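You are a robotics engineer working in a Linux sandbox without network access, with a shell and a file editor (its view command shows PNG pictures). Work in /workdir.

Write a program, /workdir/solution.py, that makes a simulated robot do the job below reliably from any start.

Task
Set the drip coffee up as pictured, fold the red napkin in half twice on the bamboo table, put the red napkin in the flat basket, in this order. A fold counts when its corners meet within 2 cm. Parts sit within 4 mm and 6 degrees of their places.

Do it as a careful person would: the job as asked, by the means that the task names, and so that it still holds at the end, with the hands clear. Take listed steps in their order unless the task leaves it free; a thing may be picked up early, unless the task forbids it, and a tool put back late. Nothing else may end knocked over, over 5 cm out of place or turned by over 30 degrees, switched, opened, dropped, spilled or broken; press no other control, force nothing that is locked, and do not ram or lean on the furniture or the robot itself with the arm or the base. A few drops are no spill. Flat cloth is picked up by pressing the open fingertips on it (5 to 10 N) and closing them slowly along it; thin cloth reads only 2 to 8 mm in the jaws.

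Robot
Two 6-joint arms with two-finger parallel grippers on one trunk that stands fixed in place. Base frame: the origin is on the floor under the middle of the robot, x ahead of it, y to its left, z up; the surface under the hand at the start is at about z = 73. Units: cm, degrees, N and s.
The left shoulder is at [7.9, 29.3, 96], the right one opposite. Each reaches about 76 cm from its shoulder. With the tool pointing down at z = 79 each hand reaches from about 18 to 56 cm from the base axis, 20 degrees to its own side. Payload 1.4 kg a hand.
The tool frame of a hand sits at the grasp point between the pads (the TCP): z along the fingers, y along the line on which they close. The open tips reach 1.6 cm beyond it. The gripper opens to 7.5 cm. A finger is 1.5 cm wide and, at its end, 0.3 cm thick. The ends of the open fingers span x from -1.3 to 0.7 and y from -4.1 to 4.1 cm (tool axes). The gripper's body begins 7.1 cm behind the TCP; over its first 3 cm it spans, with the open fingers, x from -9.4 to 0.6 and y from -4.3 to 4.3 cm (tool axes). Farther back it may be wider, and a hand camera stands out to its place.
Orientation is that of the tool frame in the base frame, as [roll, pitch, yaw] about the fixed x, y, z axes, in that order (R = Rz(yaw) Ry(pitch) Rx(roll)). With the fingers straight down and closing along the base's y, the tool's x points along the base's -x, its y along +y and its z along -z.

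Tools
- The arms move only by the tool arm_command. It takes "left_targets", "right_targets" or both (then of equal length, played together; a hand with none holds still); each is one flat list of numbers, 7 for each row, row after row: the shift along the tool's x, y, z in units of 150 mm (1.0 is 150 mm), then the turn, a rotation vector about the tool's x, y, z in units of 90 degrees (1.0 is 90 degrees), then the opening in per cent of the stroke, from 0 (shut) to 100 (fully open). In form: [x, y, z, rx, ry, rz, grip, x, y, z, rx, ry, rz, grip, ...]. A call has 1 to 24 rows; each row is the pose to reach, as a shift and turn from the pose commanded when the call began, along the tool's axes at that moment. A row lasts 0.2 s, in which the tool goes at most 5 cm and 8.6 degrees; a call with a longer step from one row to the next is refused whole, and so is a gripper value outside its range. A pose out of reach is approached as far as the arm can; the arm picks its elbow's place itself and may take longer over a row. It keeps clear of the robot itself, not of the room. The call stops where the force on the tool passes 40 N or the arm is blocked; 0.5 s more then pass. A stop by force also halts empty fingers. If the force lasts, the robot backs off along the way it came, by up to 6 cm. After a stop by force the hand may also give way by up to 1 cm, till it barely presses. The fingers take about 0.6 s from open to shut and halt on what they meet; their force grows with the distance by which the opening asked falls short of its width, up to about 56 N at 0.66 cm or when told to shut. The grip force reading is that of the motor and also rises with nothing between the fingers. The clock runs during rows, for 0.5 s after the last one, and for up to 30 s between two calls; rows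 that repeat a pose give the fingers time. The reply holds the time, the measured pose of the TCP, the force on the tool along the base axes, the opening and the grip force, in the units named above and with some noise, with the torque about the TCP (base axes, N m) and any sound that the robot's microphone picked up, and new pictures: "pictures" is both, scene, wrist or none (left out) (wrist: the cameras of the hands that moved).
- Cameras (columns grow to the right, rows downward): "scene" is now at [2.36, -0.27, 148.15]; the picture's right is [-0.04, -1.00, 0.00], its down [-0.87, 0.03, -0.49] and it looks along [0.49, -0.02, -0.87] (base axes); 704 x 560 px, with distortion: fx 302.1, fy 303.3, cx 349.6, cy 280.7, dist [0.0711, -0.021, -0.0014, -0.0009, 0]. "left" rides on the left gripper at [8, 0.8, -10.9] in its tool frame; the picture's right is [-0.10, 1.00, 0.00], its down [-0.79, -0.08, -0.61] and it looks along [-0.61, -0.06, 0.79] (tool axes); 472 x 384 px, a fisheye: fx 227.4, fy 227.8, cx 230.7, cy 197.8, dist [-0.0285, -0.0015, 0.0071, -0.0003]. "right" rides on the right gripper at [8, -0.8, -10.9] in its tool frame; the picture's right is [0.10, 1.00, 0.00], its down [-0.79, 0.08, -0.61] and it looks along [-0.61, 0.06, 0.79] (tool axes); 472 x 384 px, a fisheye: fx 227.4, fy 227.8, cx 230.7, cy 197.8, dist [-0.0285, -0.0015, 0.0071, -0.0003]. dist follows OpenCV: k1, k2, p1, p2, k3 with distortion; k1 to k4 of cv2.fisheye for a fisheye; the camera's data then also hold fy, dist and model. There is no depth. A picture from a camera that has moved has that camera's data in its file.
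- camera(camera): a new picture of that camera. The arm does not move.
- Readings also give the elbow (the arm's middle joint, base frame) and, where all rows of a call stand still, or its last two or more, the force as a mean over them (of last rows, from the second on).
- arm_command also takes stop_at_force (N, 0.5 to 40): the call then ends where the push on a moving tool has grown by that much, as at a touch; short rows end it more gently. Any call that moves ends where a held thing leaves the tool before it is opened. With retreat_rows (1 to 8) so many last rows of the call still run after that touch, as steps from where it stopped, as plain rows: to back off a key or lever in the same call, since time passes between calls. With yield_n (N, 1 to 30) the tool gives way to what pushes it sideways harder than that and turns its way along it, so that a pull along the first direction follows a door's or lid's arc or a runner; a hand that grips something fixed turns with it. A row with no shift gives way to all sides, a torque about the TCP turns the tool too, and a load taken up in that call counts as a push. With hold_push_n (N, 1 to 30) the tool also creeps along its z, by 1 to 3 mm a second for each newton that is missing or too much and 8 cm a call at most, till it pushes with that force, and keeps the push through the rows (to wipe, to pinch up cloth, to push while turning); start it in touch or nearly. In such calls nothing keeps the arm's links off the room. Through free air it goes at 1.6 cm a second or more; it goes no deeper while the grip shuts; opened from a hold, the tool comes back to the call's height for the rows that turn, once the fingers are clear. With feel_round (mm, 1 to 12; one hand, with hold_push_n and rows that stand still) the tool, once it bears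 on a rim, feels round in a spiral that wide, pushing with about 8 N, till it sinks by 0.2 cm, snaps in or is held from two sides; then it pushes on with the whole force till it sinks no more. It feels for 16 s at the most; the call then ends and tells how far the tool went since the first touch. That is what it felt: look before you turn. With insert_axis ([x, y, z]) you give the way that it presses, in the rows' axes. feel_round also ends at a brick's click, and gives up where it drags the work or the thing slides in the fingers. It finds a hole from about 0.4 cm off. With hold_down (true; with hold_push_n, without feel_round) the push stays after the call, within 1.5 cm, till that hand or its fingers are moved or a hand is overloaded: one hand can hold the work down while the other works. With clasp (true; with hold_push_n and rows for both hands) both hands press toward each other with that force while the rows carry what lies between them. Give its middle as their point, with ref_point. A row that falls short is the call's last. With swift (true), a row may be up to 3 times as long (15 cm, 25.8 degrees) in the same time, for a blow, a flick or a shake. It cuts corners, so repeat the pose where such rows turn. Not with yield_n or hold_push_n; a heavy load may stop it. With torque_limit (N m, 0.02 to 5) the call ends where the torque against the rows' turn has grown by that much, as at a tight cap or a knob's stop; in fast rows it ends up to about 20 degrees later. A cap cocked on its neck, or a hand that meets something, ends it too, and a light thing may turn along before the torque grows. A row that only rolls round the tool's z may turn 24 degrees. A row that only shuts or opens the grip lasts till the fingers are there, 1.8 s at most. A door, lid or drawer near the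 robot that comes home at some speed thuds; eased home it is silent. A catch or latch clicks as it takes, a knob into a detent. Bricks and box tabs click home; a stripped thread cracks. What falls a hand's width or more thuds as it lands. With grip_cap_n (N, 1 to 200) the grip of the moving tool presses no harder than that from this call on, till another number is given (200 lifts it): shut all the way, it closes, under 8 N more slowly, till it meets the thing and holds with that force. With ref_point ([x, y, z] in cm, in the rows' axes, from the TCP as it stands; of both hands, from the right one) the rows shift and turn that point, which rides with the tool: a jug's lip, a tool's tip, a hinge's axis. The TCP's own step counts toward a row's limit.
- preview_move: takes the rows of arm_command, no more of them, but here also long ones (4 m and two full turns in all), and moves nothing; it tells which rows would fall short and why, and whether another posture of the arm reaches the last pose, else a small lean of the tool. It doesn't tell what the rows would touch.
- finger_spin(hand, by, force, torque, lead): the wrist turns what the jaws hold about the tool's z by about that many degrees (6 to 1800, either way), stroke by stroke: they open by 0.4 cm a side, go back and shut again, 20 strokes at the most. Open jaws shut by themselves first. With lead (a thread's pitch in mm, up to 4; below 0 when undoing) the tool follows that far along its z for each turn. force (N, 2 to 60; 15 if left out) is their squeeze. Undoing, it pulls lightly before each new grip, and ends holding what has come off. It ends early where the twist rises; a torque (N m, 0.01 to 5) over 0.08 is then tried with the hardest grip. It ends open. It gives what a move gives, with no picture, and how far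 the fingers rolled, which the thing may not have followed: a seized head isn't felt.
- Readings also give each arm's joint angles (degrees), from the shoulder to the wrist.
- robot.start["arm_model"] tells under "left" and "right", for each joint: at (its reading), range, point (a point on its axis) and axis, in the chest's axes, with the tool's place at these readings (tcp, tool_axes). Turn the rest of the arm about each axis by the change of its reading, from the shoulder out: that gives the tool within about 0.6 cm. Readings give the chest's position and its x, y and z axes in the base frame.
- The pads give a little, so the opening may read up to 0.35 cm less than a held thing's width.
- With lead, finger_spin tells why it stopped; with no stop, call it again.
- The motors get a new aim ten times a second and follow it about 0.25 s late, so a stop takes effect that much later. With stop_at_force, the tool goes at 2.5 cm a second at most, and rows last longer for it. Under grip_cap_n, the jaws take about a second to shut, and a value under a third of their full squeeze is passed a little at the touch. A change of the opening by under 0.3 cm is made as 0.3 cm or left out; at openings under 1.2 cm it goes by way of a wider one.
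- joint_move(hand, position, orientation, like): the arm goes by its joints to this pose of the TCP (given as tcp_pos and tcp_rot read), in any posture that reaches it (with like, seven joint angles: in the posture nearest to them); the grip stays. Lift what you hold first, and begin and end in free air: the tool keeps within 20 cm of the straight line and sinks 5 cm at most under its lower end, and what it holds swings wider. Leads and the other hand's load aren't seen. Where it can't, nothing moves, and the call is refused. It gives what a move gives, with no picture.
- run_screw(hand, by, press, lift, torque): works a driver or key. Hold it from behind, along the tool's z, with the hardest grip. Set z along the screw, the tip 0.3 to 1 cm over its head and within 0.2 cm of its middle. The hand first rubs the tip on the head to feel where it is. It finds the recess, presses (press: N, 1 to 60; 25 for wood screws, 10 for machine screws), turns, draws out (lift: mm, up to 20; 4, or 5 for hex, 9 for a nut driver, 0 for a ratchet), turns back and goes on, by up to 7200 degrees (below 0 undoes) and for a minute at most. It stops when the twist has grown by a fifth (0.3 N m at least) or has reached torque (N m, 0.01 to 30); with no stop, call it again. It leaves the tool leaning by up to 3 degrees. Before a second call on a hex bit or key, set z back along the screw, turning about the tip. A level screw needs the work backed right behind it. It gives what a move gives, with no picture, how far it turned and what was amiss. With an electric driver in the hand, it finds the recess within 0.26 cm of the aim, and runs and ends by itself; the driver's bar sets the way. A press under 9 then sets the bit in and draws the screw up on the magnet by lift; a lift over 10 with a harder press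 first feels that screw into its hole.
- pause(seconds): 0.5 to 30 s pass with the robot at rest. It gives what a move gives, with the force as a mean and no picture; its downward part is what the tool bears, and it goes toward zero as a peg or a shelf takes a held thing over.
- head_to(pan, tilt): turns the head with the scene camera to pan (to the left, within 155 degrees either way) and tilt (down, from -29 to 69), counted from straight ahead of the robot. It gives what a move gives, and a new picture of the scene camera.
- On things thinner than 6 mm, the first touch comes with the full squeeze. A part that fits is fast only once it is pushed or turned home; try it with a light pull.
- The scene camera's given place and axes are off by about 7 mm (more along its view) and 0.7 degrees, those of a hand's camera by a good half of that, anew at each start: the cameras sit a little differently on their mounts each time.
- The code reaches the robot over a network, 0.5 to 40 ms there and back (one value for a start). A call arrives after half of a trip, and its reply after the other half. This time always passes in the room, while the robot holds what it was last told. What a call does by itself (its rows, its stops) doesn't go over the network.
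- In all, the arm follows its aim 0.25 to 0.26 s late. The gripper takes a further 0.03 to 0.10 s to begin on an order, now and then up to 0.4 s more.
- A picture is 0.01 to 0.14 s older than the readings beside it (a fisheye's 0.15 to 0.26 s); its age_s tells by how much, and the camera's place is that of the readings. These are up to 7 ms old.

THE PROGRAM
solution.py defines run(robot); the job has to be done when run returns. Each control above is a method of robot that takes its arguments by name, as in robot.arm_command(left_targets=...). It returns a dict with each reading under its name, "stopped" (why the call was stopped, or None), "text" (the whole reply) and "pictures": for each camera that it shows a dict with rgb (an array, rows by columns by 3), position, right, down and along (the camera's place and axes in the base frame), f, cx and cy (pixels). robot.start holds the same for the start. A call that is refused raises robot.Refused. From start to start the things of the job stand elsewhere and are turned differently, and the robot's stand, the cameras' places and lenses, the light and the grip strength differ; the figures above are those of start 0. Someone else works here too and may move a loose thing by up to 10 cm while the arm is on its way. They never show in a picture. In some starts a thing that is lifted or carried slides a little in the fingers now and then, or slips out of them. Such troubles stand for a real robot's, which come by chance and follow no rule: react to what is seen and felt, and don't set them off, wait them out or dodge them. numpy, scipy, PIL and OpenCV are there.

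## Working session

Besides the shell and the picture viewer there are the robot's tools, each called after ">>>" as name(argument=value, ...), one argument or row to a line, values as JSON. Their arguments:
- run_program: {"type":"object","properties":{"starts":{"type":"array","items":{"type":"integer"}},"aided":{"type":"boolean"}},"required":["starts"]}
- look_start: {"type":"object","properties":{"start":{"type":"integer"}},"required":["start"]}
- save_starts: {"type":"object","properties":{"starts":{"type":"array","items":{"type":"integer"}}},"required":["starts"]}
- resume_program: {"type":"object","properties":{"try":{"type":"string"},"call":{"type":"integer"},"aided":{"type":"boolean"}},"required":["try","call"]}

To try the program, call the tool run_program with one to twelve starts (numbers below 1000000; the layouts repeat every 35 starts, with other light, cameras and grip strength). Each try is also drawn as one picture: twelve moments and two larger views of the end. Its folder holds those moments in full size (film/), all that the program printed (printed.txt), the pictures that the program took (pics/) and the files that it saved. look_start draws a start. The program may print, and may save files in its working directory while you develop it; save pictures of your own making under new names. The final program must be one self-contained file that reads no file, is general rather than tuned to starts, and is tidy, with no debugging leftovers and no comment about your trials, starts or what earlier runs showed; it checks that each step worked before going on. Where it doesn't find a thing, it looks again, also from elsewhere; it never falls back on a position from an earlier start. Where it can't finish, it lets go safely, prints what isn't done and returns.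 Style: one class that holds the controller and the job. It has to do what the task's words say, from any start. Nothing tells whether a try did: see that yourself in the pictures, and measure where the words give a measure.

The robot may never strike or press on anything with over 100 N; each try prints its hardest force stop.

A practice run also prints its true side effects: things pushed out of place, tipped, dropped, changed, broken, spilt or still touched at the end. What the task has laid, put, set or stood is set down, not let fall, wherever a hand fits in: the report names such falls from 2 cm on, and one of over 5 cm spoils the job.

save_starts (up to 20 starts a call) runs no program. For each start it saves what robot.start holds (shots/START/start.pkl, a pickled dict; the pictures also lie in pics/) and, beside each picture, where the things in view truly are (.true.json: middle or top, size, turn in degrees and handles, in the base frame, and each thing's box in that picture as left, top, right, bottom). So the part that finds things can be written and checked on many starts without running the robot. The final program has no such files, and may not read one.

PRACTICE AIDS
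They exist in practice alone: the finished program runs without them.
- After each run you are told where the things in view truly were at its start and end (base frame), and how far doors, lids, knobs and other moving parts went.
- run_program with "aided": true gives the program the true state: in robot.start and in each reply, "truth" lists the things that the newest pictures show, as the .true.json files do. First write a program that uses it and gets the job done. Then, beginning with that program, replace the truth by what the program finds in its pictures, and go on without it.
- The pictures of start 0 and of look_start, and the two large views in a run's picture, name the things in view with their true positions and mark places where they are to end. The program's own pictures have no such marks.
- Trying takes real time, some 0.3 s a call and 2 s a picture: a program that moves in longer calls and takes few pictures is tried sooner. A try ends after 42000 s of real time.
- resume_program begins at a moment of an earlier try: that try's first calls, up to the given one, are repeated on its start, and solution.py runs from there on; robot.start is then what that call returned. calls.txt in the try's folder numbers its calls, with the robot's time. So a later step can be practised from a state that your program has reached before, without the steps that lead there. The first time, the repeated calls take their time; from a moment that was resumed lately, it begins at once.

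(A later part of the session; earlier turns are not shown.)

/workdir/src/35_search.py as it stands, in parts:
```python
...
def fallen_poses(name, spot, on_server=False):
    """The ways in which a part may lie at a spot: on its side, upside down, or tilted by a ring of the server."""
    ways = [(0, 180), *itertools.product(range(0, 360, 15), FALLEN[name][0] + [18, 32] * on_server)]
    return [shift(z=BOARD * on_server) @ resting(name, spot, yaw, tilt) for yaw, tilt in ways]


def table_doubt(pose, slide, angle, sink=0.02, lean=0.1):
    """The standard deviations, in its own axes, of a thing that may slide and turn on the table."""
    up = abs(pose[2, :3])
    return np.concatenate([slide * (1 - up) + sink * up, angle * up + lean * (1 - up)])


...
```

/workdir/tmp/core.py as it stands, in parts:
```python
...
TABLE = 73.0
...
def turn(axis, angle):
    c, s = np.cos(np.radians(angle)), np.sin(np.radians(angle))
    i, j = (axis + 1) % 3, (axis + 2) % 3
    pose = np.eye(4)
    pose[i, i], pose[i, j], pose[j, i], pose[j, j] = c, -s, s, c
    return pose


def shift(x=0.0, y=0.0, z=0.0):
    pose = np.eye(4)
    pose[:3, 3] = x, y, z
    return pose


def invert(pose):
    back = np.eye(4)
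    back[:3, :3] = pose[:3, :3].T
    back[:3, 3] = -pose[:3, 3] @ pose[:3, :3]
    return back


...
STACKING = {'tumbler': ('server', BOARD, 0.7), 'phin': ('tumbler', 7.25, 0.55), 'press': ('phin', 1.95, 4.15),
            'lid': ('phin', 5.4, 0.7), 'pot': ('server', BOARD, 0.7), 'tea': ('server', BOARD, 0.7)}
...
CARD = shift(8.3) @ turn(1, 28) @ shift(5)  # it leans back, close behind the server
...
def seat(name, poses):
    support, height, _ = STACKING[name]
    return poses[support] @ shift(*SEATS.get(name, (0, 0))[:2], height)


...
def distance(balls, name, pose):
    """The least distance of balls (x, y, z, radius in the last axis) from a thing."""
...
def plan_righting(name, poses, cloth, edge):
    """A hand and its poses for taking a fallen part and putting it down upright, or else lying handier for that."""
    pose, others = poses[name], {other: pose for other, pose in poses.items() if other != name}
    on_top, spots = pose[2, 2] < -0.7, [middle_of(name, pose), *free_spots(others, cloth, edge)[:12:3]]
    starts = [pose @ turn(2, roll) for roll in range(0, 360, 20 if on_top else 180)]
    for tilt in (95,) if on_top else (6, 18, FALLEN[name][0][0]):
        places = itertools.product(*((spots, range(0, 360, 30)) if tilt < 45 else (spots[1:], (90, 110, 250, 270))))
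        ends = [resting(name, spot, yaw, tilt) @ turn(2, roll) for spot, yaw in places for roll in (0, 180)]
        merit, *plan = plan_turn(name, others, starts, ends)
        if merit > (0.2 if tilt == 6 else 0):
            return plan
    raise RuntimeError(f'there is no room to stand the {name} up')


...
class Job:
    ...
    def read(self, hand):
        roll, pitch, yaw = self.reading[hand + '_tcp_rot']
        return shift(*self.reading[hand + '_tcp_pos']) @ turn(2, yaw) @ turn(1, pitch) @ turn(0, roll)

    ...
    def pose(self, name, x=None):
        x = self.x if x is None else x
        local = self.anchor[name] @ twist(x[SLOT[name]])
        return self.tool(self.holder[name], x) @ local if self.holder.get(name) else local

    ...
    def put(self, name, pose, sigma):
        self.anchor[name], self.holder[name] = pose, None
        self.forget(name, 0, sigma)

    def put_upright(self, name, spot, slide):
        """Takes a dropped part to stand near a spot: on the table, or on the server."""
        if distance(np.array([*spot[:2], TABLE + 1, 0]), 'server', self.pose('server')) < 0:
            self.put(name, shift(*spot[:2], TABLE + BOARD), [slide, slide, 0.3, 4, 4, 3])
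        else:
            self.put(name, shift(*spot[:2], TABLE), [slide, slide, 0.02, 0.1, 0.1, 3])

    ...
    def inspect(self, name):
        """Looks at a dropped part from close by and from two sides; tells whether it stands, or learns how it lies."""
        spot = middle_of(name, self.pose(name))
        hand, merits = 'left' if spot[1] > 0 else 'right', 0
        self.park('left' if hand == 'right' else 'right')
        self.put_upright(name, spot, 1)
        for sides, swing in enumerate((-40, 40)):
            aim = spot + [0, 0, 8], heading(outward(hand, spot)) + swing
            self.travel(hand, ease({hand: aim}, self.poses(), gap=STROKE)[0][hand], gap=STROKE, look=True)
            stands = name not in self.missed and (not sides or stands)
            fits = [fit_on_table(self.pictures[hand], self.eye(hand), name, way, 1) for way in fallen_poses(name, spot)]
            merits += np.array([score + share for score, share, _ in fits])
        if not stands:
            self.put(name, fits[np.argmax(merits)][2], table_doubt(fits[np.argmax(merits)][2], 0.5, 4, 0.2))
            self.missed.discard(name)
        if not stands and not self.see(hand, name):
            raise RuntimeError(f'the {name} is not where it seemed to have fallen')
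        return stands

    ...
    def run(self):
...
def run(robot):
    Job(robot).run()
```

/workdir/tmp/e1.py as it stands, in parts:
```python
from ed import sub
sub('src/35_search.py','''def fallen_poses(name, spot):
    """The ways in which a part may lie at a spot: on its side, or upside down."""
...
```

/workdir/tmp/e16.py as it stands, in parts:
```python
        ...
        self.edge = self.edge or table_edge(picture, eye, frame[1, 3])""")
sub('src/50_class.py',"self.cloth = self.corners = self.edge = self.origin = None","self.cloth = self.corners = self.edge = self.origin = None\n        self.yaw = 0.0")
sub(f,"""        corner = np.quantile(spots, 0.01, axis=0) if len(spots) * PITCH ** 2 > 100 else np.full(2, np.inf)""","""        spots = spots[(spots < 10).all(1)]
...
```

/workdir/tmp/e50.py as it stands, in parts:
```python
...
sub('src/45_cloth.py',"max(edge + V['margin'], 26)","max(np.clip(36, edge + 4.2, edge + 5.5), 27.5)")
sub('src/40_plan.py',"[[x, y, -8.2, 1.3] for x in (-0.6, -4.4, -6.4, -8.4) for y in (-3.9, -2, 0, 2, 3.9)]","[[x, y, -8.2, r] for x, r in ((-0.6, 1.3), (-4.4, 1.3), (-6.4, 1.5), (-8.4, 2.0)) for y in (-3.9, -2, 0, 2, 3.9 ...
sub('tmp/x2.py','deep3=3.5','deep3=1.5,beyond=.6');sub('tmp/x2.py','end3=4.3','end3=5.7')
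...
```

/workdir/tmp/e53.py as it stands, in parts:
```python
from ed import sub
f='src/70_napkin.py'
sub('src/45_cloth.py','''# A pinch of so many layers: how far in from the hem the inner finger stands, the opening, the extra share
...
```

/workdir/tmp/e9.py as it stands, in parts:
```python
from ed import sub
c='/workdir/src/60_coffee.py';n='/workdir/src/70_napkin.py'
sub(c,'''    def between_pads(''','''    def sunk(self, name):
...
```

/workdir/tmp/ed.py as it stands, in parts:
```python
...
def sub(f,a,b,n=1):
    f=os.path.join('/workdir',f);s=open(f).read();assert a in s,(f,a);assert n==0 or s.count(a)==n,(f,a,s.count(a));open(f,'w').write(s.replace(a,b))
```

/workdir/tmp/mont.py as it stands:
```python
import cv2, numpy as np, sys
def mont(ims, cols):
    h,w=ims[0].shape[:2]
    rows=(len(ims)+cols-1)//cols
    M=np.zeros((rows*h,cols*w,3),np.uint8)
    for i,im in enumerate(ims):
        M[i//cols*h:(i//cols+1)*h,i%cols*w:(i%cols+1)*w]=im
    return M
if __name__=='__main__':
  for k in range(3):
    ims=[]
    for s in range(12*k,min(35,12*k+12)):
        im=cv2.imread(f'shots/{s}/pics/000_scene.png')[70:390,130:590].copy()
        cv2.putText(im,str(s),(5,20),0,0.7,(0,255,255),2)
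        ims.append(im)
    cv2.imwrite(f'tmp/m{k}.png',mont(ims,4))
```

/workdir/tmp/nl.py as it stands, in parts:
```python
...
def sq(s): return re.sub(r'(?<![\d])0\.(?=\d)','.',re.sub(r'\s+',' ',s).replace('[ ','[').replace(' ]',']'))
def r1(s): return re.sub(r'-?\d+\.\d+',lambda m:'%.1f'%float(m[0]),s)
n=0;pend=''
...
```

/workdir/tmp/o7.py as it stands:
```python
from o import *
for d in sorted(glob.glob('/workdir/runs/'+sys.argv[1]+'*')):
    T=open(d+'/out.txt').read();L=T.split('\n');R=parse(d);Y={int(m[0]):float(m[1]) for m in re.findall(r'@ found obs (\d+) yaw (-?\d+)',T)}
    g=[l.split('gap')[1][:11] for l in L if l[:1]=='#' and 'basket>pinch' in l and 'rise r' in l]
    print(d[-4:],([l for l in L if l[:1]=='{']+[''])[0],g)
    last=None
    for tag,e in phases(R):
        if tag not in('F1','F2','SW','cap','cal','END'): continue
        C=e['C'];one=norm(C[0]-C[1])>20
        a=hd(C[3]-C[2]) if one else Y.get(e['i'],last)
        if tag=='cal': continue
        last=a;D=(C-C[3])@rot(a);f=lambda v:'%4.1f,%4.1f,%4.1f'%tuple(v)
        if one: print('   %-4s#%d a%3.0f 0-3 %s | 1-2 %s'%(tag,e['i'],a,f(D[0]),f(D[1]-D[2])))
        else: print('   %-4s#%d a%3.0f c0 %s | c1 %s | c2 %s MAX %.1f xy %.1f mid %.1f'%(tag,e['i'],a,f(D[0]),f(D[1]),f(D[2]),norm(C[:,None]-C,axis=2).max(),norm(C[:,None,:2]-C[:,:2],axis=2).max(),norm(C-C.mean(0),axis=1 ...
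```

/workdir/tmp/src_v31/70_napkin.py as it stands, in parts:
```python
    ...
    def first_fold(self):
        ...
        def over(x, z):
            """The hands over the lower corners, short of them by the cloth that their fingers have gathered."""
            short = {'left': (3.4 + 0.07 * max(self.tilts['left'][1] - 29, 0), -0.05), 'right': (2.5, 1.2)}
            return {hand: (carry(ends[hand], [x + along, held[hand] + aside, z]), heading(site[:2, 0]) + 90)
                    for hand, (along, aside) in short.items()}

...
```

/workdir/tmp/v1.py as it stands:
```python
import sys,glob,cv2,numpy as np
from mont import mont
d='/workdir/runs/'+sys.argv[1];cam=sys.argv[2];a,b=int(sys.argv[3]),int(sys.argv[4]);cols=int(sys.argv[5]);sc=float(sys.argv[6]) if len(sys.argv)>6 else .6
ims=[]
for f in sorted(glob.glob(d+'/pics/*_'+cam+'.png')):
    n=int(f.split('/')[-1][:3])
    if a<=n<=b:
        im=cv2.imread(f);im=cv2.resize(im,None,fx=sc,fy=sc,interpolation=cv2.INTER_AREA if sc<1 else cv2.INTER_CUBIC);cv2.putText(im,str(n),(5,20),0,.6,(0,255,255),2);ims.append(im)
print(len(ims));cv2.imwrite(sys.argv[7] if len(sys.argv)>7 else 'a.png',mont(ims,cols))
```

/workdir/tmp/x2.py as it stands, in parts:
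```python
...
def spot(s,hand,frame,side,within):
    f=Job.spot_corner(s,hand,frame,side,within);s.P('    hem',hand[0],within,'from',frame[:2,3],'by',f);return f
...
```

```bash
cd /workdir/tmp; cat > e2.py <<'E'
from ed import sub
sub('src/35_search.py','[18, 32] * on_server','[22, 42] * on_server')
sub('src/50_class.py','''    def put_upright(self, name, spot, slide):
        """Takes a dropped part to stand near a spot: on the table, or on the server."""
        if distance(np.array([*spot[:2], TABLE + 1, 0]), 'server', self.pose('server')) < 0:
''','''    def on_server(self, spot):
        return bool(distance(np.array([*spot[:2], TABLE + 1, 0]), 'server', self.pose('server')) < 0)

    def put_upright(self, name, spot, slide):
        """Takes a dropped part to stand near a spot: on the table, or on the server."""
        if self.on_server(spot):
''')
sub('src/60_coffee.py','''        hand, merits = 'left' if spot[1] > 0 else 'right', 0
''','''        hand, merits = 'left' if spot[1] > 0 else 'right', 0
        ways, lean = fallen_poses(name, spot, self.on_server(spot)), 4 if self.on_server(spot) else 0.3
''')
sub('src/60_coffee.py','''name, way, 1) for way in fallen_poses(name, spot)]''','''name, way, 1, lean) for way in ways]''')
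sub('src/60_coffee.py','''            self.put(name, fits[np.argmax(merits)][2], table_doubt(fits[np.argmax(merits)][2], 0.5, 4, 0.2))
''','''            best = fits[np.argmax(merits)][2]
            self.put(name, best, table_doubt(best, 0.5, 4, 0.2, lean))
''')
sub('src/40_plan.py','''range(0, 360, 20 if on_top else 180)]''','''range(0, 360, 20 if abs(pose[2, 2]) > 0.6 else 180)]''')
E
python e2.py; cd ..; ./build.sh; cd tmp; cat > t10.py <<'E'
import time
from core import *
server=shift(54,-8.6,73)@turn(2,-90.4)
poses={'table':shift(z=TABLE),'server':server,'card':shift(*server[:3,3])@CARD,'basket':shift(42,-38,73)@turn(2,10)}
for n in STACKING: poses[n]=seat(n,poses)
cloth=np.array([[x,y,73.] for x in range(28,58,2) for y in range(6,36,2)])
for yaw in (-48,40,130,220):
  poses['tea']=shift(*(seat('tea',poses)[:2,3]+0.6*turn(2,yaw)[:2,0]),77.0)@turn(2,yaw)@turn(1,42)@shift(z=-2.1)
  t=time.time()
  try:
    hand,a,b=plan_righting('tea',poses,cloth,22)
    print(yaw,hand,a[:3,3].round(1),a[:3,2].round(2),a[:3,1].round(2),b[:3,3].round(1),b[:3,2].round(2),(b@invert(a)@poses['tea'])[2,2],time.time()-t)
  except RuntimeError as e: print(yaw,e,time.time()-t)
E
python t10.py
```

```text
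-48 right [ 50.5 -14.   78.3] [ 0.29  0.08 -0.95] [0.53 0.82 0.23] [ 29.6 -17.3  76.3] [ 0.36 -0.62 -0.69] 0.9945218953682735 1.215214729309082
40 right [ 50.5 -13.3  77.8] [ 0.59  0.49 -0.64] [-0.64  0.77  0.  ] [30.  -7.8 76. ] [ 0.    0.21 -0.98] 0.17364817766693053 0.8523104190826416
130 right [ 49.3 -12.2  78.3] [ 0.29 -0.1  -0.95] [0.88 0.41 0.23] [30.  -7.9 76.9] [-0.19  0.32 -0.93] 0.9945218953682733 1.385061264038086
220 right [ 48.9 -14.6  78. ] [ 0.47  0.4  -0.79] [-0.64  0.77  0.  ] [31.6 -8.2 76.8] [ 0.03  0.02 -1.  ] 0.9945218953682732 1.1891486644744873
```

```bash
cd /workdir/tmp; cat > mc.py <<'E'
import numpy as np,io,contextlib,re,subprocess
from numpy.linalg import norm
with contextlib.redirect_stdout(io.StringIO()): exec(open('end.py').read())
A=np.array(A); print(A.round(1)[:,:,:].reshape(len(A),-1))
out=subprocess.run(['python','o7.py','056'],capture_output=True,text=True).stdout
F=[np.array([float(v) for v in re.findall(r'-?\d+\.\d',l.split('c0')[1].split('MAX')[0])]).reshape(3,3) for l in out.splitlines() if l.startswith('   F2') and 'c0' in l]
F=np.array(F); F[:,1:,0]-=0.15; F[:,0,1]+=0.3   # to the present settings
print('F2 mean',F.mean(0).round(2).tolist())
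rng=np.random.default_rng(0)
def p(S,d0,du,dv):
    X=np.repeat(S,600,0).copy(); X[:,:,:2]+=rng.normal(0,0.22,X[:,:,:2].shape)+0
    X[:,0,0]+=d0; X[:,1:,0]+=du; X[:,1:,1]+=dv
    X=np.concatenate([X,np.zeros((len(X),1,3))],1)
    return (norm(X[:,:,None]-X[:,None],axis=3).max((1,2))<2).mean()
for d0 in (0,-0.25,-0.5):
    print('d0',d0)
    for dv in (-0.25,0,0.25):
        print('  dv',dv,' '.join('%4.1f: %.2f/%.2f'%(du,p(A,d0,du,dv),p(F,d0,du,dv)) for du in (-0.4,-0.2,0,0.2,0.4)))
E
python mc.py; grep -n "^LANDING" -B2 -A2 ../src/*.py
```

```text
[[ 0.5  0.9  0.   0.7 -0.2  0.9 -0.9 -0.2  0.8]
 [ 0.8  0.1  0.   0.1  0.2  0.1 -1.1  0.4  0.6]
 [ 1.2  0.   0.   1.5  0.2  0.2  0.1 -0.3  0.5]
 [ 1.6  0.1  0.   1.1  0.7  0.5 -1.5  0.5  0.4]
 [ 0.7  0.3  0.1  0.2 -1.3  0.4 -1.4 -0.6  0.3]
 [ 1.   0.4  0.   1.5  1.2  0.2  0.7  0.8  0.3]
 [ 1.5 -0.5  0.   1.1  0.2  0.3  0.8 -0.4  0.3]
 [ 0.1  0.9  0.1 -0.7  0.5  1.4 -1.3  0.3  1.2]
 [ 1.  -0.   0.7  0.8  0.   0.9  0.9 -1.4  0.4]
 [ 1.   0.1  0.   0.4 -0.1  0.8  0.1 -1.3  0.6]]
F2 mean [[0.73, 0.11, 0.01], [0.91, 0.23, 0.37], [0.39, -0.15, 0.41]]
d0 0
  dv -0.25 -0.4: 0.40/0.59 -0.2: 0.46/0.57  0.0: 0.52/0.52  0.2: 0.54/0.48  0.4: 0.53/0.44
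  dv 0 -0.4: 0.45/0.62 -0.2: 0.51/0.62  0.0: 0.57/0.57  0.2: 0.62/0.52  0.4: 0.61/0.50
  dv 0.25 -0.4: 0.46/0.63 -0.2: 0.51/0.63  0.0: 0.58/0.57  0.2: 0.64/0.54  0.4: 0.64/0.51
d0 -0.25
  dv -0.25 -0.4: 0.49/0.66 -0.2: 0.56/0.63  0.0: 0.61/0.56  0.2: 0.60/0.50  0.4: 0.56/0.45
  dv 0 -0.4: 0.54/0.68 -0.2: 0.62/0.67  0.0: 0.67/0.61  0.2: 0.68/0.55  0.4: 0.64/0.50
  dv 0.25 -0.4: 0.53/0.68 -0.2: 0.61/0.67  0.0: 0.66/0.62  0.2: 0.70/0.56  0.4: 0.68/0.52
d0 -0.5
  dv -0.25 -0.4: 0.56/0.69 -0.2: 0.64/0.65  0.0: 0.67/0.57  0.2: 0.64/0.48  0.4: 0.57/0.42
  dv 0 -0.4: 0.62/0.73 -0.2: 0.69/0.70  0.0: 0.72/0.62  0.2: 0.70/0.55  0.4: 0.65/0.48
  dv 0.25 -0.4: 0.61/0.73 -0.2: 0.67/0.70  0.0: 0.71/0.62  0.2: 0.72/0.56  0.4: 0.68/0.50
../src/45_cloth.py-11-# The second fold's way down: how far the hands are along and up, how long the lower half then is if the corners
../src/45_cloth.py-12-# are going to meet, and by how much they overshoot for each centimetre that it is shorter.
../src/45_cloth.py:13:LANDING = [(-7, 7, 0, 0), (-2.8, 6, 0, 0), (-1.3, 3.4, 15.45, 0.7), (0, 1.6, 15.75, 0.5)]
../src/45_cloth.py-14-# The folded napkin is taken this far from the middle of its last fold, toward the end where the layers are joined.
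../src/45_cloth.py-15-FOLD_INSET = -3.8
```

```bash
cd /workdir/tmp; cat > e3.py <<'E'
from ed import sub
sub('src/70_napkin.py','''max(self.tilts['left'][1] - 29, 0), -0.05)''','''max(self.tilts['left'][1] - 29, 0), -0.5)''')
E
python e3.py; cd ..; ./build.sh; awk 'length>120' solution.py | head; python -m pyflakes solution.py 2>/dev/null; cd tmp; timeout 200 python mock.py 0 2>&1 | tail -5; cp ../solution.py solution_B.py; cp -r ../src src_v32
```

```text
0 t232 n109  | first  at [45. 24.] th10 | secon  | stow   p[[0,21,0],[0,21,0]] [[-8,28,0],[19,24,0]] t[[0,4,0]] p[[0,8,0]] [[0,8,0]] t[[0,4,0]] p[[0,8,0]] p[[-0,20,0]] a[[-1,6,-0],[-1,48,4]] a[[-0,6,0],[-1,48,4]] a[[-0,6,0],[-1,48,4]] a[[-2,6,0],[-5,48,4]] a[[-2,11,0],[-13,44,7]] [[-13,44,7]] [[0,6,0]] t[[0,4,0]] p[[-0,10,0]] p[[-0,10,0]] sw[37. -5.] p[[-0,10,0]] [[-0,10,0]]
```

>>> run_program(
  starts=[1420,1435,1436,1438,1439,1441,1443,1445,1448,1449,1451,1453],
)

```text
start 1420: the program ran to its end; ended at 654 s after 282 calls; force stops 0; side effects: none; picture: runs/058_start1420/film.png
truly, at the start (base frame, cm): coffee server middle [54.5, -9.0, 73.9], turned -90.0 degrees; small tumbler middle [42.9, 0.3, 76.9], turned -83.0 degrees; phin cup middle [33.0, -8.7, 76.0], turned -90.0 degrees; phin press middle [33.2, -0.2, 75.0], turned -136.0 degrees; phin lid middle [43.0, -7.6, 74.5], turned -173.0 degrees; milk pot middle [29.9, -16.5, 75.3], turned 66.0 degrees; small tea cup middle [41.4, -16.0, 75.1], turned -107.0 degrees; red napkin middle [42.8, 20.9, 73.0], its own corners [[28.8, 38.1, 73.1], [25.7, 8.0, 73.1], [55.9, 4.4, 73.1], [58.9, 34.5, 73.1]], 100% lying open; bamboo table top [60.0, 36.5, 73.0], turned -90.0 degrees; guest basket top [37.8, -32.6, 73.4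], turned -91.0 degrees; flat basket middle [37.8, -32.6, 74.2], turned -91.0 degrees
truly, at the end (base frame, cm): coffee server middle [54.5, -9.0, 73.9], turned -90.0 degrees; small tumbler middle [54.7, -5.3, 78.1], turned -95.0 degrees; phin cup middle [54.7, -5.3, 84.5], turned -122.0 degrees; phin lid middle [54.7, -5.4, 88.4], turned -178.0 degrees; milk pot middle [58.3, -13.8, 76.5], turned 53.0 degrees; small tea cup middle [51.0, -13.8, 76.3], turned -99.0 degrees; red napkin middle [35.8, -33.4, 74.1], its own corners [[30.8, -24.7, 73.5], [31.3, -23.1, 74.3], [32.6, -25.2, 74.4], [31.3, -25.3, 73.5]], 27% lying open; bamboo table top [60.0, 36.5, 73.0], turned -90.0 degrees; guest basket top [37.8, -32.6, 73.4], turned -91.0 degrees; flat basket middle [37.8, -32.6, 74.2], turned -91.0 degrees
Done.

start 1435: the program ran to its end; ended at 761 s after 322 calls; force stops 0; side effects: none; picture: runs/058_start1435/film.png
truly, at the start (base frame, cm): coffee server middle [54.8, -5.6, 73.9], turned -92.0 degrees; small tumbler middle [38.6, 1.0, 76.9], turned -78.0 degrees; phin cup middle [31.9, -9.8, 76.0], turned -90.0 degrees; phin press middle [29.8, 2.6, 75.0], turned -76.0 degrees; phin lid middle [42.6, -7.6, 74.5], turned -97.0 degrees; milk pot middle [32.0, -17.5, 75.3], turned -90.0 degrees; small tea cup middle [42.6, -16.1, 75.1], turned -94.0 degrees; red napkin middle [46.7, 19.9, 73.0], its own corners [[30.3, 34.8, 73.1], [31.8, 4.6, 73.1], [62.1, 5.6, 73.1], [60.6, 35.8, 73.1]], 100% lying open; bamboo table top [60.0, 36.5, 73.0], turned -90.0 degrees; guest basket top [43.6, -31.4, 73.4], turned -91.0 degrees; flat basket middle [43.6, -31.4, 74.2], turned -91.0 degrees
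truly, at the end (base frame, cm): coffee server middle [54.9, -5.6, 73.9], turned -92.0 degrees; small tumbler middle [55.0, -1.8, 78.1], turned -94.0 degrees; phin cup middle [55.1, -1.8, 84.5], turned -55.0 degrees; phin lid middle [55.2, -1.7, 88.4], turned -102.0 degrees; milk pot middle [58.3, -10.4, 76.5], turned -10.0 degrees; small tea cup middle [51.2, -10.3, 76.3], turned -82.0 degrees; red napkin middle [42.1, -32.7, 73.8], its own corners [[35.9, -23.7, 73.5], [37.0, -23.7, 74.0], [36.2, -25.5, 74.3], [36.5, -24.4, 73.5]], 27% lying open; bamboo table top [60.0, 36.5, 73.0], turned -90.0 degrees; guest basket top [43.6, -31.4, 73.4], turned -91.0 degrees; flat basket middle [43.6, -31.4, 74.2], turned -91.0 degrees
the pot slipped out of the fingers
Done.

start 1436: the program ran to its end; ended at 611 s after 261 calls; force stops 0; side effects: none; picture: runs/058_start1436/film.png
truly, at the start (base frame, cm): coffee server middle [61.7, -20.1, 73.9], turned -80.0 degrees; small tumbler middle [44.4, -10.0, 76.9], turned -99.0 degrees; phin cup middle [39.4, -19.6, 76.0], turned -87.0 degrees; phin press middle [34.0, -7.3, 75.0], turned -93.0 degrees; phin lid middle [48.2, -19.2, 74.5], turned -87.0 degrees; milk pot middle [39.4, -28.5, 75.3], turned -84.0 degrees; small tea cup middle [48.8, -27.9, 75.1], turned -84.0 degrees; red napkin middle [52.0, 11.3, 73.0], its own corners [[34.8, 25.3, 73.1], [38.0, -4.8, 73.1], [68.2, -2.1, 73.1], [65.0, 27.9, 73.1]], 100% lying open; bamboo table top [65.0, 26.5, 73.0], turned -90.0 degrees; guest basket top [48.1, -43.2, 73.4], turned -91.0 degrees; flat basket middle [48.1, -43.2, 74.2], turned -91.0 degrees
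truly, at the end (base frame, cm): coffee server middle [61.7, -20.1, 73.9], turned -80.0 degrees; small tumbler middle [61.1, -16.5, 78.1], turned -113.0 degrees; phin cup middle [61.2, -16.5, 84.5], turned -120.0 degrees; phin lid middle [61.2, -16.4, 88.4], turned -89.0 degrees; milk pot middle [66.1, -24.3, 76.5], turned 9.0 degrees; small tea cup middle [59.1, -25.6, 76.3], turned -42.0 degrees; red napkin middle [47.7, -43.8, 73.8], its own corners [[43.8, -34.2, 73.5], [43.2, -34.2, 74.0], [43.6, -35.3, 74.2], [42.8, -35.4, 73.5]], 27% lying open; bamboo table top [65.0, 26.5, 73.0], turned -90.0 degrees; guest basket top [48.1, -43.2, 73.4], turned -91.0 degrees; flat basket middle [48.1, -43.2, 74.2], turned -91.0 degrees; teal t-shirt middle [56.6, 55.5, 73.2], its own corners (two of the hem, then the upper outer ends) [[34.7, 37.3, 73.2], [32.3, 70.5, 73.2], [66.3, 81.5, 73.3], [69.8, 31.2, 73.3]], the middle of its top edge [76.8, 57.0, 73.2], 100% lying open
Done.

start 1438: the program ran to its end; ended at 591 s after 254 calls; force stops 0; side effects: none; picture: runs/058_start1438/film.png
truly, at the start (base frame, cm): coffee server middle [61.6, -13.7, 73.9], turned -80.0 degrees; small tumbler middle [47.4, -5.9, 76.9], turned -63.0 degrees; phin cup middle [37.1, -13.2, 76.0], turned -85.0 degrees; phin press middle [37.7, -2.9, 75.0], turned -145.0 degrees; phin lid middle [47.8, -14.0, 74.5], turned -90.0 degrees; milk pot middle [37.3, -22.0, 75.3], turned -95.0 degrees; small tea cup middle [46.6, -21.5, 75.1], turned -89.0 degrees; red napkin middle [50.1, 17.5, 73.0], its own corners [[33.8, 32.6, 73.1], [35.1, 2.3, 73.1], [65.4, 3.0, 73.1], [64.1, 33.3, 73.1]], 100% lying open; bamboo table top [65.0, 31.5, 73.0], turned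 -90.0 degrees; guest basket top [53.9, -37.5, 73.4], turned -92.0 degrees; flat basket middle [53.9, -37.5, 74.2], turned -92.0 degrees
truly, at the end (base frame, cm): coffee server middle [61.6, -13.7, 73.9], turned -80.0 degrees; small tumbler middle [61.1, -10.0, 78.1], turned -75.0 degrees; phin cup middle [61.1, -10.0, 84.5], turned -120.0 degrees; phin lid middle [61.1, -10.0, 88.4], turned -98.0 degrees; milk pot middle [66.0, -17.9, 76.5], turned -68.0 degrees; small tea cup middle [58.9, -19.1, 76.3], turned -60.0 degrees; red napkin middle [52.4, -38.8, 73.8], its own corners [[46.4, -30.5, 73.5], [47.0, -30.8, 73.8], [45.7, -31.6, 73.9], [45.4, -30.6, 73.5]], 27% lying open; bamboo table top [65.0, 31.5, 73.0], turned -90.0 degrees; guest basket top [53.9, -37.5, 73.4], turned -92.0 degrees; flat basket middle [53.9, -37.5, 74.2], turned -92.0 degrees
Done.

start 1439: the program ran to its end; ended at 644 s after 278 calls; force stops 0; side effects: none; picture: runs/058_start1439/film.png
truly, at the start (base frame, cm): coffee server middle [67.0, -5.0, 73.9], turned -83.0 degrees; small tumbler middle [49.6, 0.9, 76.9], turned -119.0 degrees; phin cup middle [35.8, -8.9, 76.0], turned -84.0 degrees; phin press middle [35.9, 2.1, 75.0], turned 147.0 degrees; phin lid middle [45.2, -8.7, 74.5], turned -99.0 degrees; milk pot middle [37.9, -18.1, 75.3], turned -101.0 degrees; small tea cup middle [51.5, -17.3, 75.1], turned -69.0 degrees; red napkin middle [51.0, 21.7, 73.0], its own corners [[36.0, 38.0, 73.1], [34.8, 7.8, 73.1], [65.1, 6.0, 73.1], [66.3, 36.2, 73.1]], 100% lying open; bamboo table top [65.0, 36.5, 73.0], turned -90.0 degrees; guest basket top [45.9, -33.4, 73.4], turned -85.0 degrees; flat basket middle [45.9, -33.4, 74.2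], turned -85.0 degrees
truly, at the end (base frame, cm): coffee server middle [67.0, -5.0, 73.9], turned -83.0 degrees; small tumbler middle [66.7, -1.4, 78.1], turned -112.0 degrees; phin cup middle [66.7, -1.4, 84.5], turned -55.0 degrees; phin lid middle [66.6, -1.5, 88.4], turned -103.0 degrees; milk pot middle [71.2, -9.3, 76.5], turned -116.0 degrees; small tea cup middle [64.0, -10.2, 76.3], turned -47.0 degrees; red napkin middle [45.0, -33.7, 73.9], its own corners [[41.8, -24.1, 73.6], [40.8, -24.7, 73.9], [40.5, -25.3, 73.8], [41.5, -24.2, 73.5]], 27% lying open; bamboo table top [65.0, 36.5, 73.0], turned -90.0 degrees; guest basket top [45.9, -33.4, 73.4], turned -85.0 degrees; flat basket middle [45.9, -33.4, 74.2], turned -85.0 degrees
Done.

start 1441: the program ran to its end; ended at 616 s after 264 calls; force stops 0; side effects: none; picture: runs/058_start1441/film.png
truly, at the start (base frame, cm): coffee server middle [56.1, -22.8, 73.9], turned -94.0 degrees; small tumbler middle [38.5, -13.8, 76.9], turned -152.0 degrees; phin cup middle [31.0, -23.6, 76.0], turned -172.0 degrees; phin press middle [29.7, -13.2, 75.0], turned -174.0 degrees; phin lid middle [42.5, -23.5, 74.5], turned -86.0 degrees; milk pot middle [33.9, -31.6, 75.3], turned -95.0 degrees; small tea cup middle [42.5, -32.3, 75.1], turned -91.0 degrees; red napkin middle [45.2, 7.6, 73.0], its own corners [[29.3, 23.1, 73.1], [29.8, -7.2, 73.1], [60.2, -7.3, 73.1], [59.6, 23.0, 73.1]], 100% lying open; bamboo table top [60.0, 21.5, 73.0], turned -90.0 degrees; guest basket top [42.6, -47.4, 73.4], turned -85.0 degrees; flat basket middle [42.6, -47.4, 74.2], turned -85.0 degrees; coffee leaflet middle [75.3, -23.4, 86.3], turned -90.0 degrees
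truly, at the end (base frame, cm): coffee server middle [56.2, -22.8, 73.9], turned -94.0 degrees; small tumbler middle [56.5, -19.2, 78.1], turned -162.0 degrees; phin cup middle [56.4, -19.2, 84.5], turned 137.0 degrees; phin lid middle [56.2, -19.2, 88.4], turned -84.0 degrees; milk pot middle [59.3, -27.8, 76.5], turned 21.0 degrees; small tea cup middle [52.3, -27.3, 76.3], turned -55.0 degrees; red napkin middle [41.4, -48.4, 74.0], its own corners [[35.7, -39.6, 73.5], [36.1, -38.9, 73.7], [37.7, -40.0, 73.9], [36.6, -40.1, 73.5]], 26% lying open; bamboo table top [60.0, 21.5, 73.0], turned -90.0 degrees; guest basket top [42.6, -47.4, 73.4], turned -85.0 degrees; flat basket middle [42.6, -47.4, 74.2], turned -85.0 degrees; teal t-shirt middle [51.6, 50.5, 73.2], its own corners (two of the hem, then the upper outer ends) [[29.7, 32.3, 73.2], [27.3, 65.5, 73.2], [61.3, 76.5, 73.3], [64.8, 26.2, 73.3]], the middle of its top edge [71.8, 52.0, 73.2], 100% lying open
the tumbler has been moved
Done.

start 1443: the program ran to its end; ended at 685 s after 288 calls; force stops 0; side effects: none; picture: runs/058_start1443/film.png
truly, at the start (base frame, cm): coffee server middle [50.9, -15.8, 73.9], turned -81.0 degrees; small tumbler middle [37.6, -4.3, 76.9], turned -104.0 degrees; phin cup middle [27.2, -17.8, 76.0], turned -86.0 degrees; phin press middle [29.3, -6.8, 75.0], turned 15.0 degrees; phin lid middle [38.2, -12.6, 74.5], turned -86.0 degrees; milk pot middle [21.5, -28.7, 75.3], turned -62.0 degrees; small tea cup middle [36.0, -21.8, 75.1], turned -105.0 degrees; red napkin middle [42.7, 15.6, 73.0], its own corners [[26.1, 30.3, 73.1], [28.0, 0.1, 73.1], [58.4, 1.5, 73.1], [56.4, 31.7, 73.1]], 100% lying open; bamboo table top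 [55.0, 31.5, 73.0], turned -90.0 degrees; guest basket top [37.7, -37.7, 73.4], turned -93.0 degrees; flat basket middle [37.7, -37.7, 74.2], turned -93.0 degrees; coffee leaflet middle [71.4, -6.0, 86.3], turned -90.0 degrees
truly, at the end (base frame, cm): coffee server middle [50.9, -15.8, 73.9], turned -81.0 degrees; small tumbler middle [50.2, -12.2, 78.1], turned -120.0 degrees; phin cup middle [50.2, -12.2, 84.5], turned -131.0 degrees; phin lid middle [50.2, -12.3, 88.4], turned -81.0 degrees; milk pot middle [55.3, -20.0, 76.5], turned -105.0 degrees; small tea cup middle [48.2, -21.1, 76.3], turned -88.0 degrees; red napkin middle [36.5, -38.8, 74.0], its own corners [[31.8, -29.5, 73.5], [30.8, -29.9, 73.7], [30.1, -39.9, 73.9], [30.8, -30.5, 73.5]], 26% lying open; bamboo table top [55.0, 31.5, 73.0], turned -90.0 degrees; guest basket top [37.7, -37.7, 73.4], turned -93.0 degrees; flat basket middle [37.7, -37.7, 74.2], turned -93.0 degrees; teal t-shirt middle [46.6, 60.5, 73.2], its own corners (two of the hem, then the upper outer ends) [[24.7, 42.3, 73.2], [22.3, 75.5, 73.2], [56.3, 86.5, 73.3], [59.8, 36.2, 73.3]], the middle of its top edge [66.8, 62.0, 73.2], 100% lying open
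Done.

start 1445: the program ran to its end; ended at 600 s after 254 calls; force stops 0; side effects: none; picture: runs/058_start1445/film.png
truly, at the start (base frame, cm): coffee server middle [65.5, -5.9, 73.9], turned -104.0 degrees; small tumbler middle [48.7, 1.6, 76.9], turned -78.0 degrees; phin cup middle [37.9, -9.3, 76.0], turned -79.0 degrees; phin press middle [35.5, 0.6, 75.0], turned -106.0 degrees; phin lid middle [47.7, -9.4, 74.5], turned -79.0 degrees; milk pot middle [38.8, -17.6, 75.3], turned -77.0 degrees; small tea cup middle [47.5, -17.4, 75.1], turned -91.0 degrees; red napkin middle [48.2, 22.8, 73.0], its own corners [[32.7, 38.7, 73.1], [32.4, 8.4, 73.1], [62.8, 7.6, 73.1], [63.0, 37.8, 73.1]], 100% lying open; bamboo table top [65.0, 36.5, 73.0], turned -90.0 degrees; guest basket top [45.8, -32.6, 73.4], turned -92.0 degrees; flat basket middle [45.8, -32.6, 74.2], turned -92.0 degrees
truly, at the end (base frame, cm): coffee server middle [65.5, -5.9, 73.9], turned -104.0 degrees; small tumbler middle [66.5, -2.3, 78.1], turned -73.0 degrees; phin cup middle [66.5, -2.3, 84.5], turned -56.0 degrees; phin lid middle [66.5, -2.3, 88.4], turned -70.0 degrees; milk pot middle [67.9, -11.4, 76.5], turned -91.0 degrees; small tea cup middle [60.9, -9.7, 76.3], turned -120.0 degrees; red napkin middle [44.8, -33.3, 73.9], its own corners [[42.0, -23.4, 73.5], [41.3, -23.9, 74.0], [42.0, -24.0, 73.9], [41.7, -23.8, 73.5]], 26% lying open; bamboo table top [65.0, 36.5, 73.0], turned -90.0 degrees; guest basket top [45.8, -32.6, 73.4], turned -92.0 degrees; flat basket middle [45.8, -32.6, 74.2], turned -92.0 degrees
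Done.

start 1448: the program ran to its end; ended at 619 s after 264 calls; force stops 0; side effects: none; picture: runs/058_start1448/film.png
truly, at the start (base frame, cm): coffee server middle [58.0, -4.6, 73.9], turned -87.0 degrees; small tumbler middle [45.4, 7.3, 76.9], turned -88.0 degrees; phin cup middle [35.3, -3.7, 76.0], turned -54.0 degrees; phin press middle [37.1, 6.1, 75.0], turned -14.0 degrees; phin lid middle [45.4, -2.5, 74.5], turned -7.0 degrees; milk pot middle [35.6, -14.9, 75.3], turned -109.0 degrees; small tea cup middle [45.6, -11.2, 75.1], turned -87.0 degrees; red napkin middle [50.1, 25.9, 73.0], its own corners [[34.6, 41.8, 73.1], [34.3, 11.5, 73.1], [64.7, 10.7, 73.1], [64.9, 40.9, 73.1]], 100% lying open; bamboo table top [65.0, 41.5, 73.0], turned -90.0 degrees; guest basket top [49.9, -29.1, 73.4], turned -90.0 degrees; flat basket middle [49.9, -29.1, 74.2], turned -90.0 degrees
truly, at the end (base frame, cm): coffee server middle [58.0, -4.7, 73.9], turned -87.0 degrees; small tumbler middle [57.9, -0.9, 78.1], turned -103.0 degrees; phin cup middle [58.0, -0.9, 84.5], turned -66.0 degrees; phin lid middle [58.0, -0.9, 88.4], turned -3.0 degrees; milk pot middle [61.9, -9.3, 76.5], turned -86.0 degrees; small tea cup middle [54.7, -9.7, 76.3], turned -79.0 degrees; red napkin middle [48.9, -30.1, 73.7], its own corners [[41.5, -21.8, 73.5], [41.7, -22.3, 74.3], [43.8, -22.7, 73.9], [43.0, -22.2, 73.5]], 26% lying open; bamboo table top [65.0, 41.5, 73.0], turned -90.0 degrees; guest basket top [49.9, -29.1, 73.4], turned -90.0 degrees; flat basket middle [49.9, -29.1, 74.2], turned -90.0 degrees
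Done.

start 1449: the program ran to its end; ended at 670 s after 277 calls; force stops 0; side effects: none; picture: runs/058_start1449/film.png
truly, at the start (base frame, cm): coffee server middle [59.5, -14.0, 73.9], turned -90.0 degrees; small tumbler middle [47.9, -6.4, 76.9], turned 82.0 degrees; phin cup middle [37.0, -13.8, 76.0], turned -106.0 degrees; phin press middle [39.7, -3.8, 75.0], turned -106.0 degrees; phin lid middle [47.8, -14.0, 74.5], turned -90.0 degrees; milk pot middle [32.9, -24.3, 75.3], turned 123.0 degrees; small tea cup middle [48.2, -22.9, 75.1], turned -89.0 degrees; red napkin middle [51.4, 17.6, 73.0], its own corners [[36.3, 33.9, 73.1], [35.2, 3.6, 73.1], [65.6, 2.0, 73.1], [66.6, 32.2, 73.1]], 100% lying open; bamboo table top [65.0, 31.5, 73.0], turned -90.0 degrees; guest basket top [51.1, -37.7, 73.4], turned -93.0 degrees; flat basket middle [51.1, -37.7, 74.2], turned -93.0 degrees
truly, at the end (base frame, cm): coffee server middle [59.9, -13.7, 73.9], turned -91.0 degrees; small tumbler middle [60.1, -10.0, 78.1], turned 68.0 degrees; phin cup middle [60.1, -9.9, 84.5], turned -117.0 degrees; phin lid middle [60.1, -10.0, 88.4], turned -96.0 degrees; milk pot middle [63.5, -18.5, 76.5], turned 130.0 degrees; small tea cup middle [56.3, -18.5, 76.3], turned -108.0 degrees; red napkin middle [49.4, -38.7, 73.9], its own corners [[43.5, -29.8, 73.5], [45.5, -29.7, 74.6], [43.9, -31.0, 74.3], [44.1, -30.0, 73.5]], 26% lying open; bamboo table top [65.0, 31.5, 73.0], turned -90.0 degrees; guest basket top [51.1, -37.7, 73.4], turned -93.0 degrees; flat basket middle [51.1, -37.7, 74.2], turned -93.0 degrees
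Done.

start 1451: the program ran to its end; ended at 721 s after 305 calls; force stops 0; side effects: none; picture: runs/058_start1451/film.png
truly, at the start (base frame, cm): coffee server middle [65.5, -25.1, 73.9], turned -95.0 degrees; small tumbler middle [51.8, -15.2, 76.9], turned -100.0 degrees; phin cup middle [40.6, -23.3, 76.0], turned -71.0 degrees; phin press middle [42.4, -13.0, 75.0], turned -108.0 degrees; phin lid middle [52.6, -23.5, 74.5], turned -93.0 degrees; milk pot middle [42.4, -32.9, 75.3], turned -93.0 degrees; small tea cup middle [50.4, -31.3, 75.1], turned -96.0 degrees; red napkin middle [55.5, 7.2, 73.0], its own corners [[40.9, 23.9, 73.1], [38.9, -6.2, 73.1], [69.1, -8.9, 73.1], [71.2, 21.3, 73.1]], 100% lying open; bamboo table top [70.0, 21.5, 73.0], turned -90.0 degrees; guest basket top [54.5, -48.0, 73.4], turned -83.0 degrees; flat basket middle [54.5, -48.0, 74.2], turned -83.0 degrees
truly, at the end (base frame, cm): coffee server middle [65.5, -25.1, 73.9], turned -95.0 degrees; small tumbler middle [65.8, -21.4, 78.1], turned -111.0 degrees; phin cup middle [65.8, -21.4, 84.5], turned -70.0 degrees; phin lid middle [65.7, -21.4, 88.4], turned -92.0 degrees; milk pot middle [68.6, -30.2, 76.5], turned -52.0 degrees; small tea cup middle [61.5, -29.6, 76.3], turned -158.0 degrees; red napkin middle [54.6, -49.0, 73.8], its own corners [[49.1, -40.6, 73.5], [48.8, -40.8, 73.7], [47.7, -41.7, 73.7], [48.0, -40.8, 73.5]], 27% lying open; bamboo table top [70.0, 21.5, 73.0], turned -90.0 degrees; guest basket top [54.5, -48.0, 73.4], turned -83.0 degrees; flat basket middle [54.5, -48.0, 74.2], turned -83.0 degrees
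the tea slipped out of the fingers
Done.

start 1453: the program ran to its end; ended at 850 s after 354 calls; force stops 0; side effects: none; picture: runs/058_start1453/film.png
truly, at the start (base frame, cm): coffee server middle [67.1, -9.7, 73.9], turned -75.0 degrees; small tumbler middle [52.4, -0.4, 76.9], turned -139.0 degrees; phin cup middle [42.0, -9.7, 76.0], turned -89.0 degrees; phin press middle [40.5, 0.9, 75.0], turned -58.0 degrees; phin lid middle [51.8, -11.1, 74.5], turned -95.0 degrees; milk pot middle [39.5, -18.1, 75.3], turned 2.0 degrees; small tea cup middle [53.3, -18.3, 75.1], turned -87.0 degrees; red napkin middle [58.6, 22.0, 73.0], its own corners [[42.1, 36.9, 73.1], [43.8, 6.6, 73.1], [74.1, 7.7, 73.1], [72.4, 37.9, 73.1]], 100% lying open; bamboo table top [70.0, 36.5, 73.0], turned -90.0 degrees; guest basket top [51.7, -33.4, 73.4], turned -88.0 degrees; flat basket middle [51.7, -33.4, 74.2], turned -88.0 degrees
truly, at the end (base frame, cm): coffee server middle [69.2, -12.1, 73.9], turned -112.0 degrees; small tumbler middle [70.6, -8.6, 78.1], turned -142.0 degrees; phin cup middle [70.7, -8.6, 84.5], turned -117.0 degrees; phin lid middle [70.6, -8.6, 88.4], turned -81.0 degrees; milk pot middle [70.8, -17.8, 76.5], turned 10.0 degrees; small tea cup middle [64.0, -15.2, 76.3], turned -77.0 degrees; red napkin middle [50.9, -34.4, 73.8], its own corners [[45.7, -25.8, 73.7], [45.6, -26.5, 74.8], [44.4, -26.5, 74.1], [45.0, -25.6, 73.6]], 27% lying open; bamboo table top [70.0, 36.5, 73.0], turned -90.0 degrees; guest basket top [51.7, -33.4, 73.4], turned -88.0 degrees; flat basket middle [51.7, -33.4, 74.2], turned -88.0 degrees
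the lid does not go into its place
Done.
```

```bash
cd /workdir/tmp; cat > end2.py <<'E'
import numpy as np
from numpy.linalg import norm
D={1420:[[30.8, -24.7, 73.5], [31.3, -23.1, 74.3], [32.6, -25.2, 74.4], [31.3, -25.3, 73.5]],
1435:[[35.9, -23.7, 73.5], [37.0, -23.7, 74.0], [36.2, -25.5, 74.3], [36.5, -24.4, 73.5]],
1436:[[43.8, -34.2, 73.5], [43.2, -34.2, 74.0], [43.6, -35.3, 74.2], [42.8, -35.4, 73.5]],
1438:[[46.4, -30.5, 73.5], [47.0, -30.8, 73.8], [45.7, -31.6, 73.9], [45.4, -30.6, 73.5]],
1439:[[41.8, -24.1, 73.6], [40.8, -24.7, 73.9], [40.5, -25.3, 73.8], [41.5, -24.2, 73.5]],
1441:[[35.7, -39.6, 73.5], [36.1, -38.9, 73.7], [37.7, -40.0, 73.9], [36.6, -40.1, 73.5]],
1443:[[31.8, -29.5, 73.5], [30.8, -29.9, 73.7], [30.1, -39.9, 73.9], [30.8, -30.5, 73.5]],
1445:[[42.0, -23.4, 73.5], [41.3, -23.9, 74.0], [42.0, -24.0, 73.9], [41.7, -23.8, 73.5]],
1448:[[41.5, -21.8, 73.5], [41.7, -22.3, 74.3], [43.8, -22.7, 73.9], [43.0, -22.2, 73.5]],
1449:[[43.5, -29.8, 73.5], [45.5, -29.7, 74.6], [43.9, -31.0, 74.3], [44.1, -30.0, 73.5]],
1451:[[49.1, -40.6, 73.5], [48.8, -40.8, 73.7], [47.7, -41.7, 73.7], [48.0, -40.8, 73.5]],
1453:[[45.7, -25.8, 73.7], [45.6, -26.5, 74.8], [44.4, -26.5, 74.1], [45.0, -25.6, 73.6]]}
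a=np.radians(75);R=np.array([[np.cos(a),-np.sin(a),0],[np.sin(a),np.cos(a),0],[0,0,1]]);A=[]
np.set_printoptions(precision=1,suppress=True)
for k,C in D.items():
    C=np.array(C);O=(C-C[3])@R;M=norm(C[:,None]-C,axis=2);print(k,*O[:3],'MAX %.2f xy %.2f mid %.1f'%(M.max(),norm(C[:,None,:2]-C[:,:2],axis=2).max(),norm(C-C.mean(0),axis=1).max()),np.unravel_index(M.argmax(),M.shape)[0],np.unravel_index(M.argmax(),M.shape)[1])
    if k!=1443: A.append(O[:3])
print(np.mean(A,0).round(2).tolist(),np.std(A,0).round(2).tolist())
E
python end2.py; ls ../runs/058_start1443/pics | grep png | tail -n 75 | tr '\n' ' '
```

```text
1420 [0.5 0.6 0. ] [2.1 0.6 0.8] [ 0.4 -1.2  0.9] MAX 2.47 xy 2.47 mid 1.5 1 2
1435 [0.5 0.8 0. ] [ 0.8 -0.3  0.5] [-1.1  0.   0.8] MAX 1.99 xy 1.97 mid 1.3 0 2
1436 [ 1.4 -0.7  0. ] [ 1.3 -0.1  0.5] [ 0.3 -0.7  0.7] MAX 1.56 xy 1.56 mid 0.9 0 3
1438 [ 0.4 -0.9  0. ] [ 0.2 -1.6  0.3] [-0.9 -0.5  0.4] MAX 1.64 xy 1.61 mid 0.9 1 3
1439 [ 0.2 -0.3  0.1] [-0.7  0.5  0.4] [-1.3  0.7  0.3] MAX 1.78 xy 1.77 mid 1.0 0 2
1441 [0.3 1.  0. ] [1.  0.8 0.2] [ 0.4 -1.   0.4] MAX 2.08 xy 2.04 mid 1.3 0 2
1443 [ 1.2 -0.7  0. ] [0.6 0.2 0.2] [-9.3 -1.8  0.4] MAX 10.55 xy 10.54 mid 7.5 0 2
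1445 [ 0.5 -0.2  0. ] [-0.2  0.4  0.5] [-0.1 -0.3  0.4] MAX 0.99 xy 0.86 mid 0.5 0 1
1448 [-0.   1.6  0. ] [-0.4  1.2  0.8] [-0.3 -0.9  0.4] MAX 2.50 xy 2.47 mid 1.4 0 2
1449 [0.  0.6 0. ] [ 0.7 -1.3  1.1] [-1.  -0.1  0.8] MAX 2.28 xy 2.06 mid 1.5 0 1
1451 [ 0.5 -1.   0. ] [ 0.2 -0.8  0.2] [-0.9  0.1  0.2] MAX 1.79 xy 1.78 mid 1.0 0 2
1453 [-0.  -0.7  0.1] [-0.7 -0.8  1.2] [-1.   0.3  0.5] MAX 1.62 xy 1.48 mid 1.0 1 3
[[0.38, 0.07, 0.02], [0.39, -0.12, 0.59], [-0.51, -0.34, 0.53]] [[0.38, 0.84, 0.04], [0.84, 0.87, 0.33], [0.64, 0.58, 0.22]]
213_left.png 215_left.png 216_left.png 217_left.png 221_scene.png 224_left.png 225_left.png 226_left.png 230_left.png 231_left.png 234_left.png 235_left.png 236_left.png 237_left.png 239_left.png 241_left.png 242_left.png 243_left.png 247_scene.png 250_left.png 251_left.png 252_left.png 255_left.png 256_left.png 261_right.png 262_right.png 263_right.png 268_right.png 269_right.png 271_left.png 271_right.png 272_left.png 272_right.png 274_left.png 274_right.png 275_left.png 275_right.png 276_left.png 276_right.png 277_left.png 277_right.png 278_left.png 278_right.png 279_left.png 279_right.png 280_left.png 280_right.png 281_right.png 283_right.png 284_right.png 287_left.png 288_left.png 289_left.png 291_left.png 293_left.png 294_left.png 295_left.png 301_scene.png 302_scene.png 305_left.png 308_left.png 312_left.png 313_left.png 318_scene.png 319_right.png 320_right.png 321_right.png 325_right.png 326_right.png 329_right.png 330_right.png 332_right.png 334_right.png 335_right.png 337_scene.png 
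```

```bash
cd /workdir/tmp; python v1.py 058_start1443 left 224 295 6 0.66 a.png;  python v1.py 058_start1443 right 261 284 5 0.8 b.png; ls ../runs/057_start1409/pics | grep png | awk -F_ '$1>195' | tr '\n' ' '
```

```text
34
17
196_scene.png 199_left.png 200_left.png 201_left.png 206_left.png 208_left.png 210_left.png 211_left.png 212_left.png 213_left.png 215_left.png 217_left.png 218_left.png 220_left.png 223_scene.png 226_left.png 227_left.png 228_left.png 234_left.png 236_left.png 240_right.png 241_right.png 242_right.png 245_right.png 247_right.png 249_left.png 249_right.png 250_left.png 250_right.png 251_left.png 251_right.png 252_left.png 252_right.png 253_left.png 253_right.png 254_left.png 254_right.png 255_left.png 255_right.png 256_left.png 256_right.png 258_left.png 258_right.png 259_right.png 261_right.png 262_right.png 264_left.png 266_left.png 267_left.png 269_left.png 270_left.png 271_left.png 273_left.png 278_scene.png 279_scene.png 282_left.png 286_left.png 288_left.png 289_left.png 294_scene.png 296_right.png 297_right.png 298_right.png 302_right.png 303_right.png 306_right.png 308_right.png 309_right.png 311_right.png 312_right.png 314_scene.png 
```

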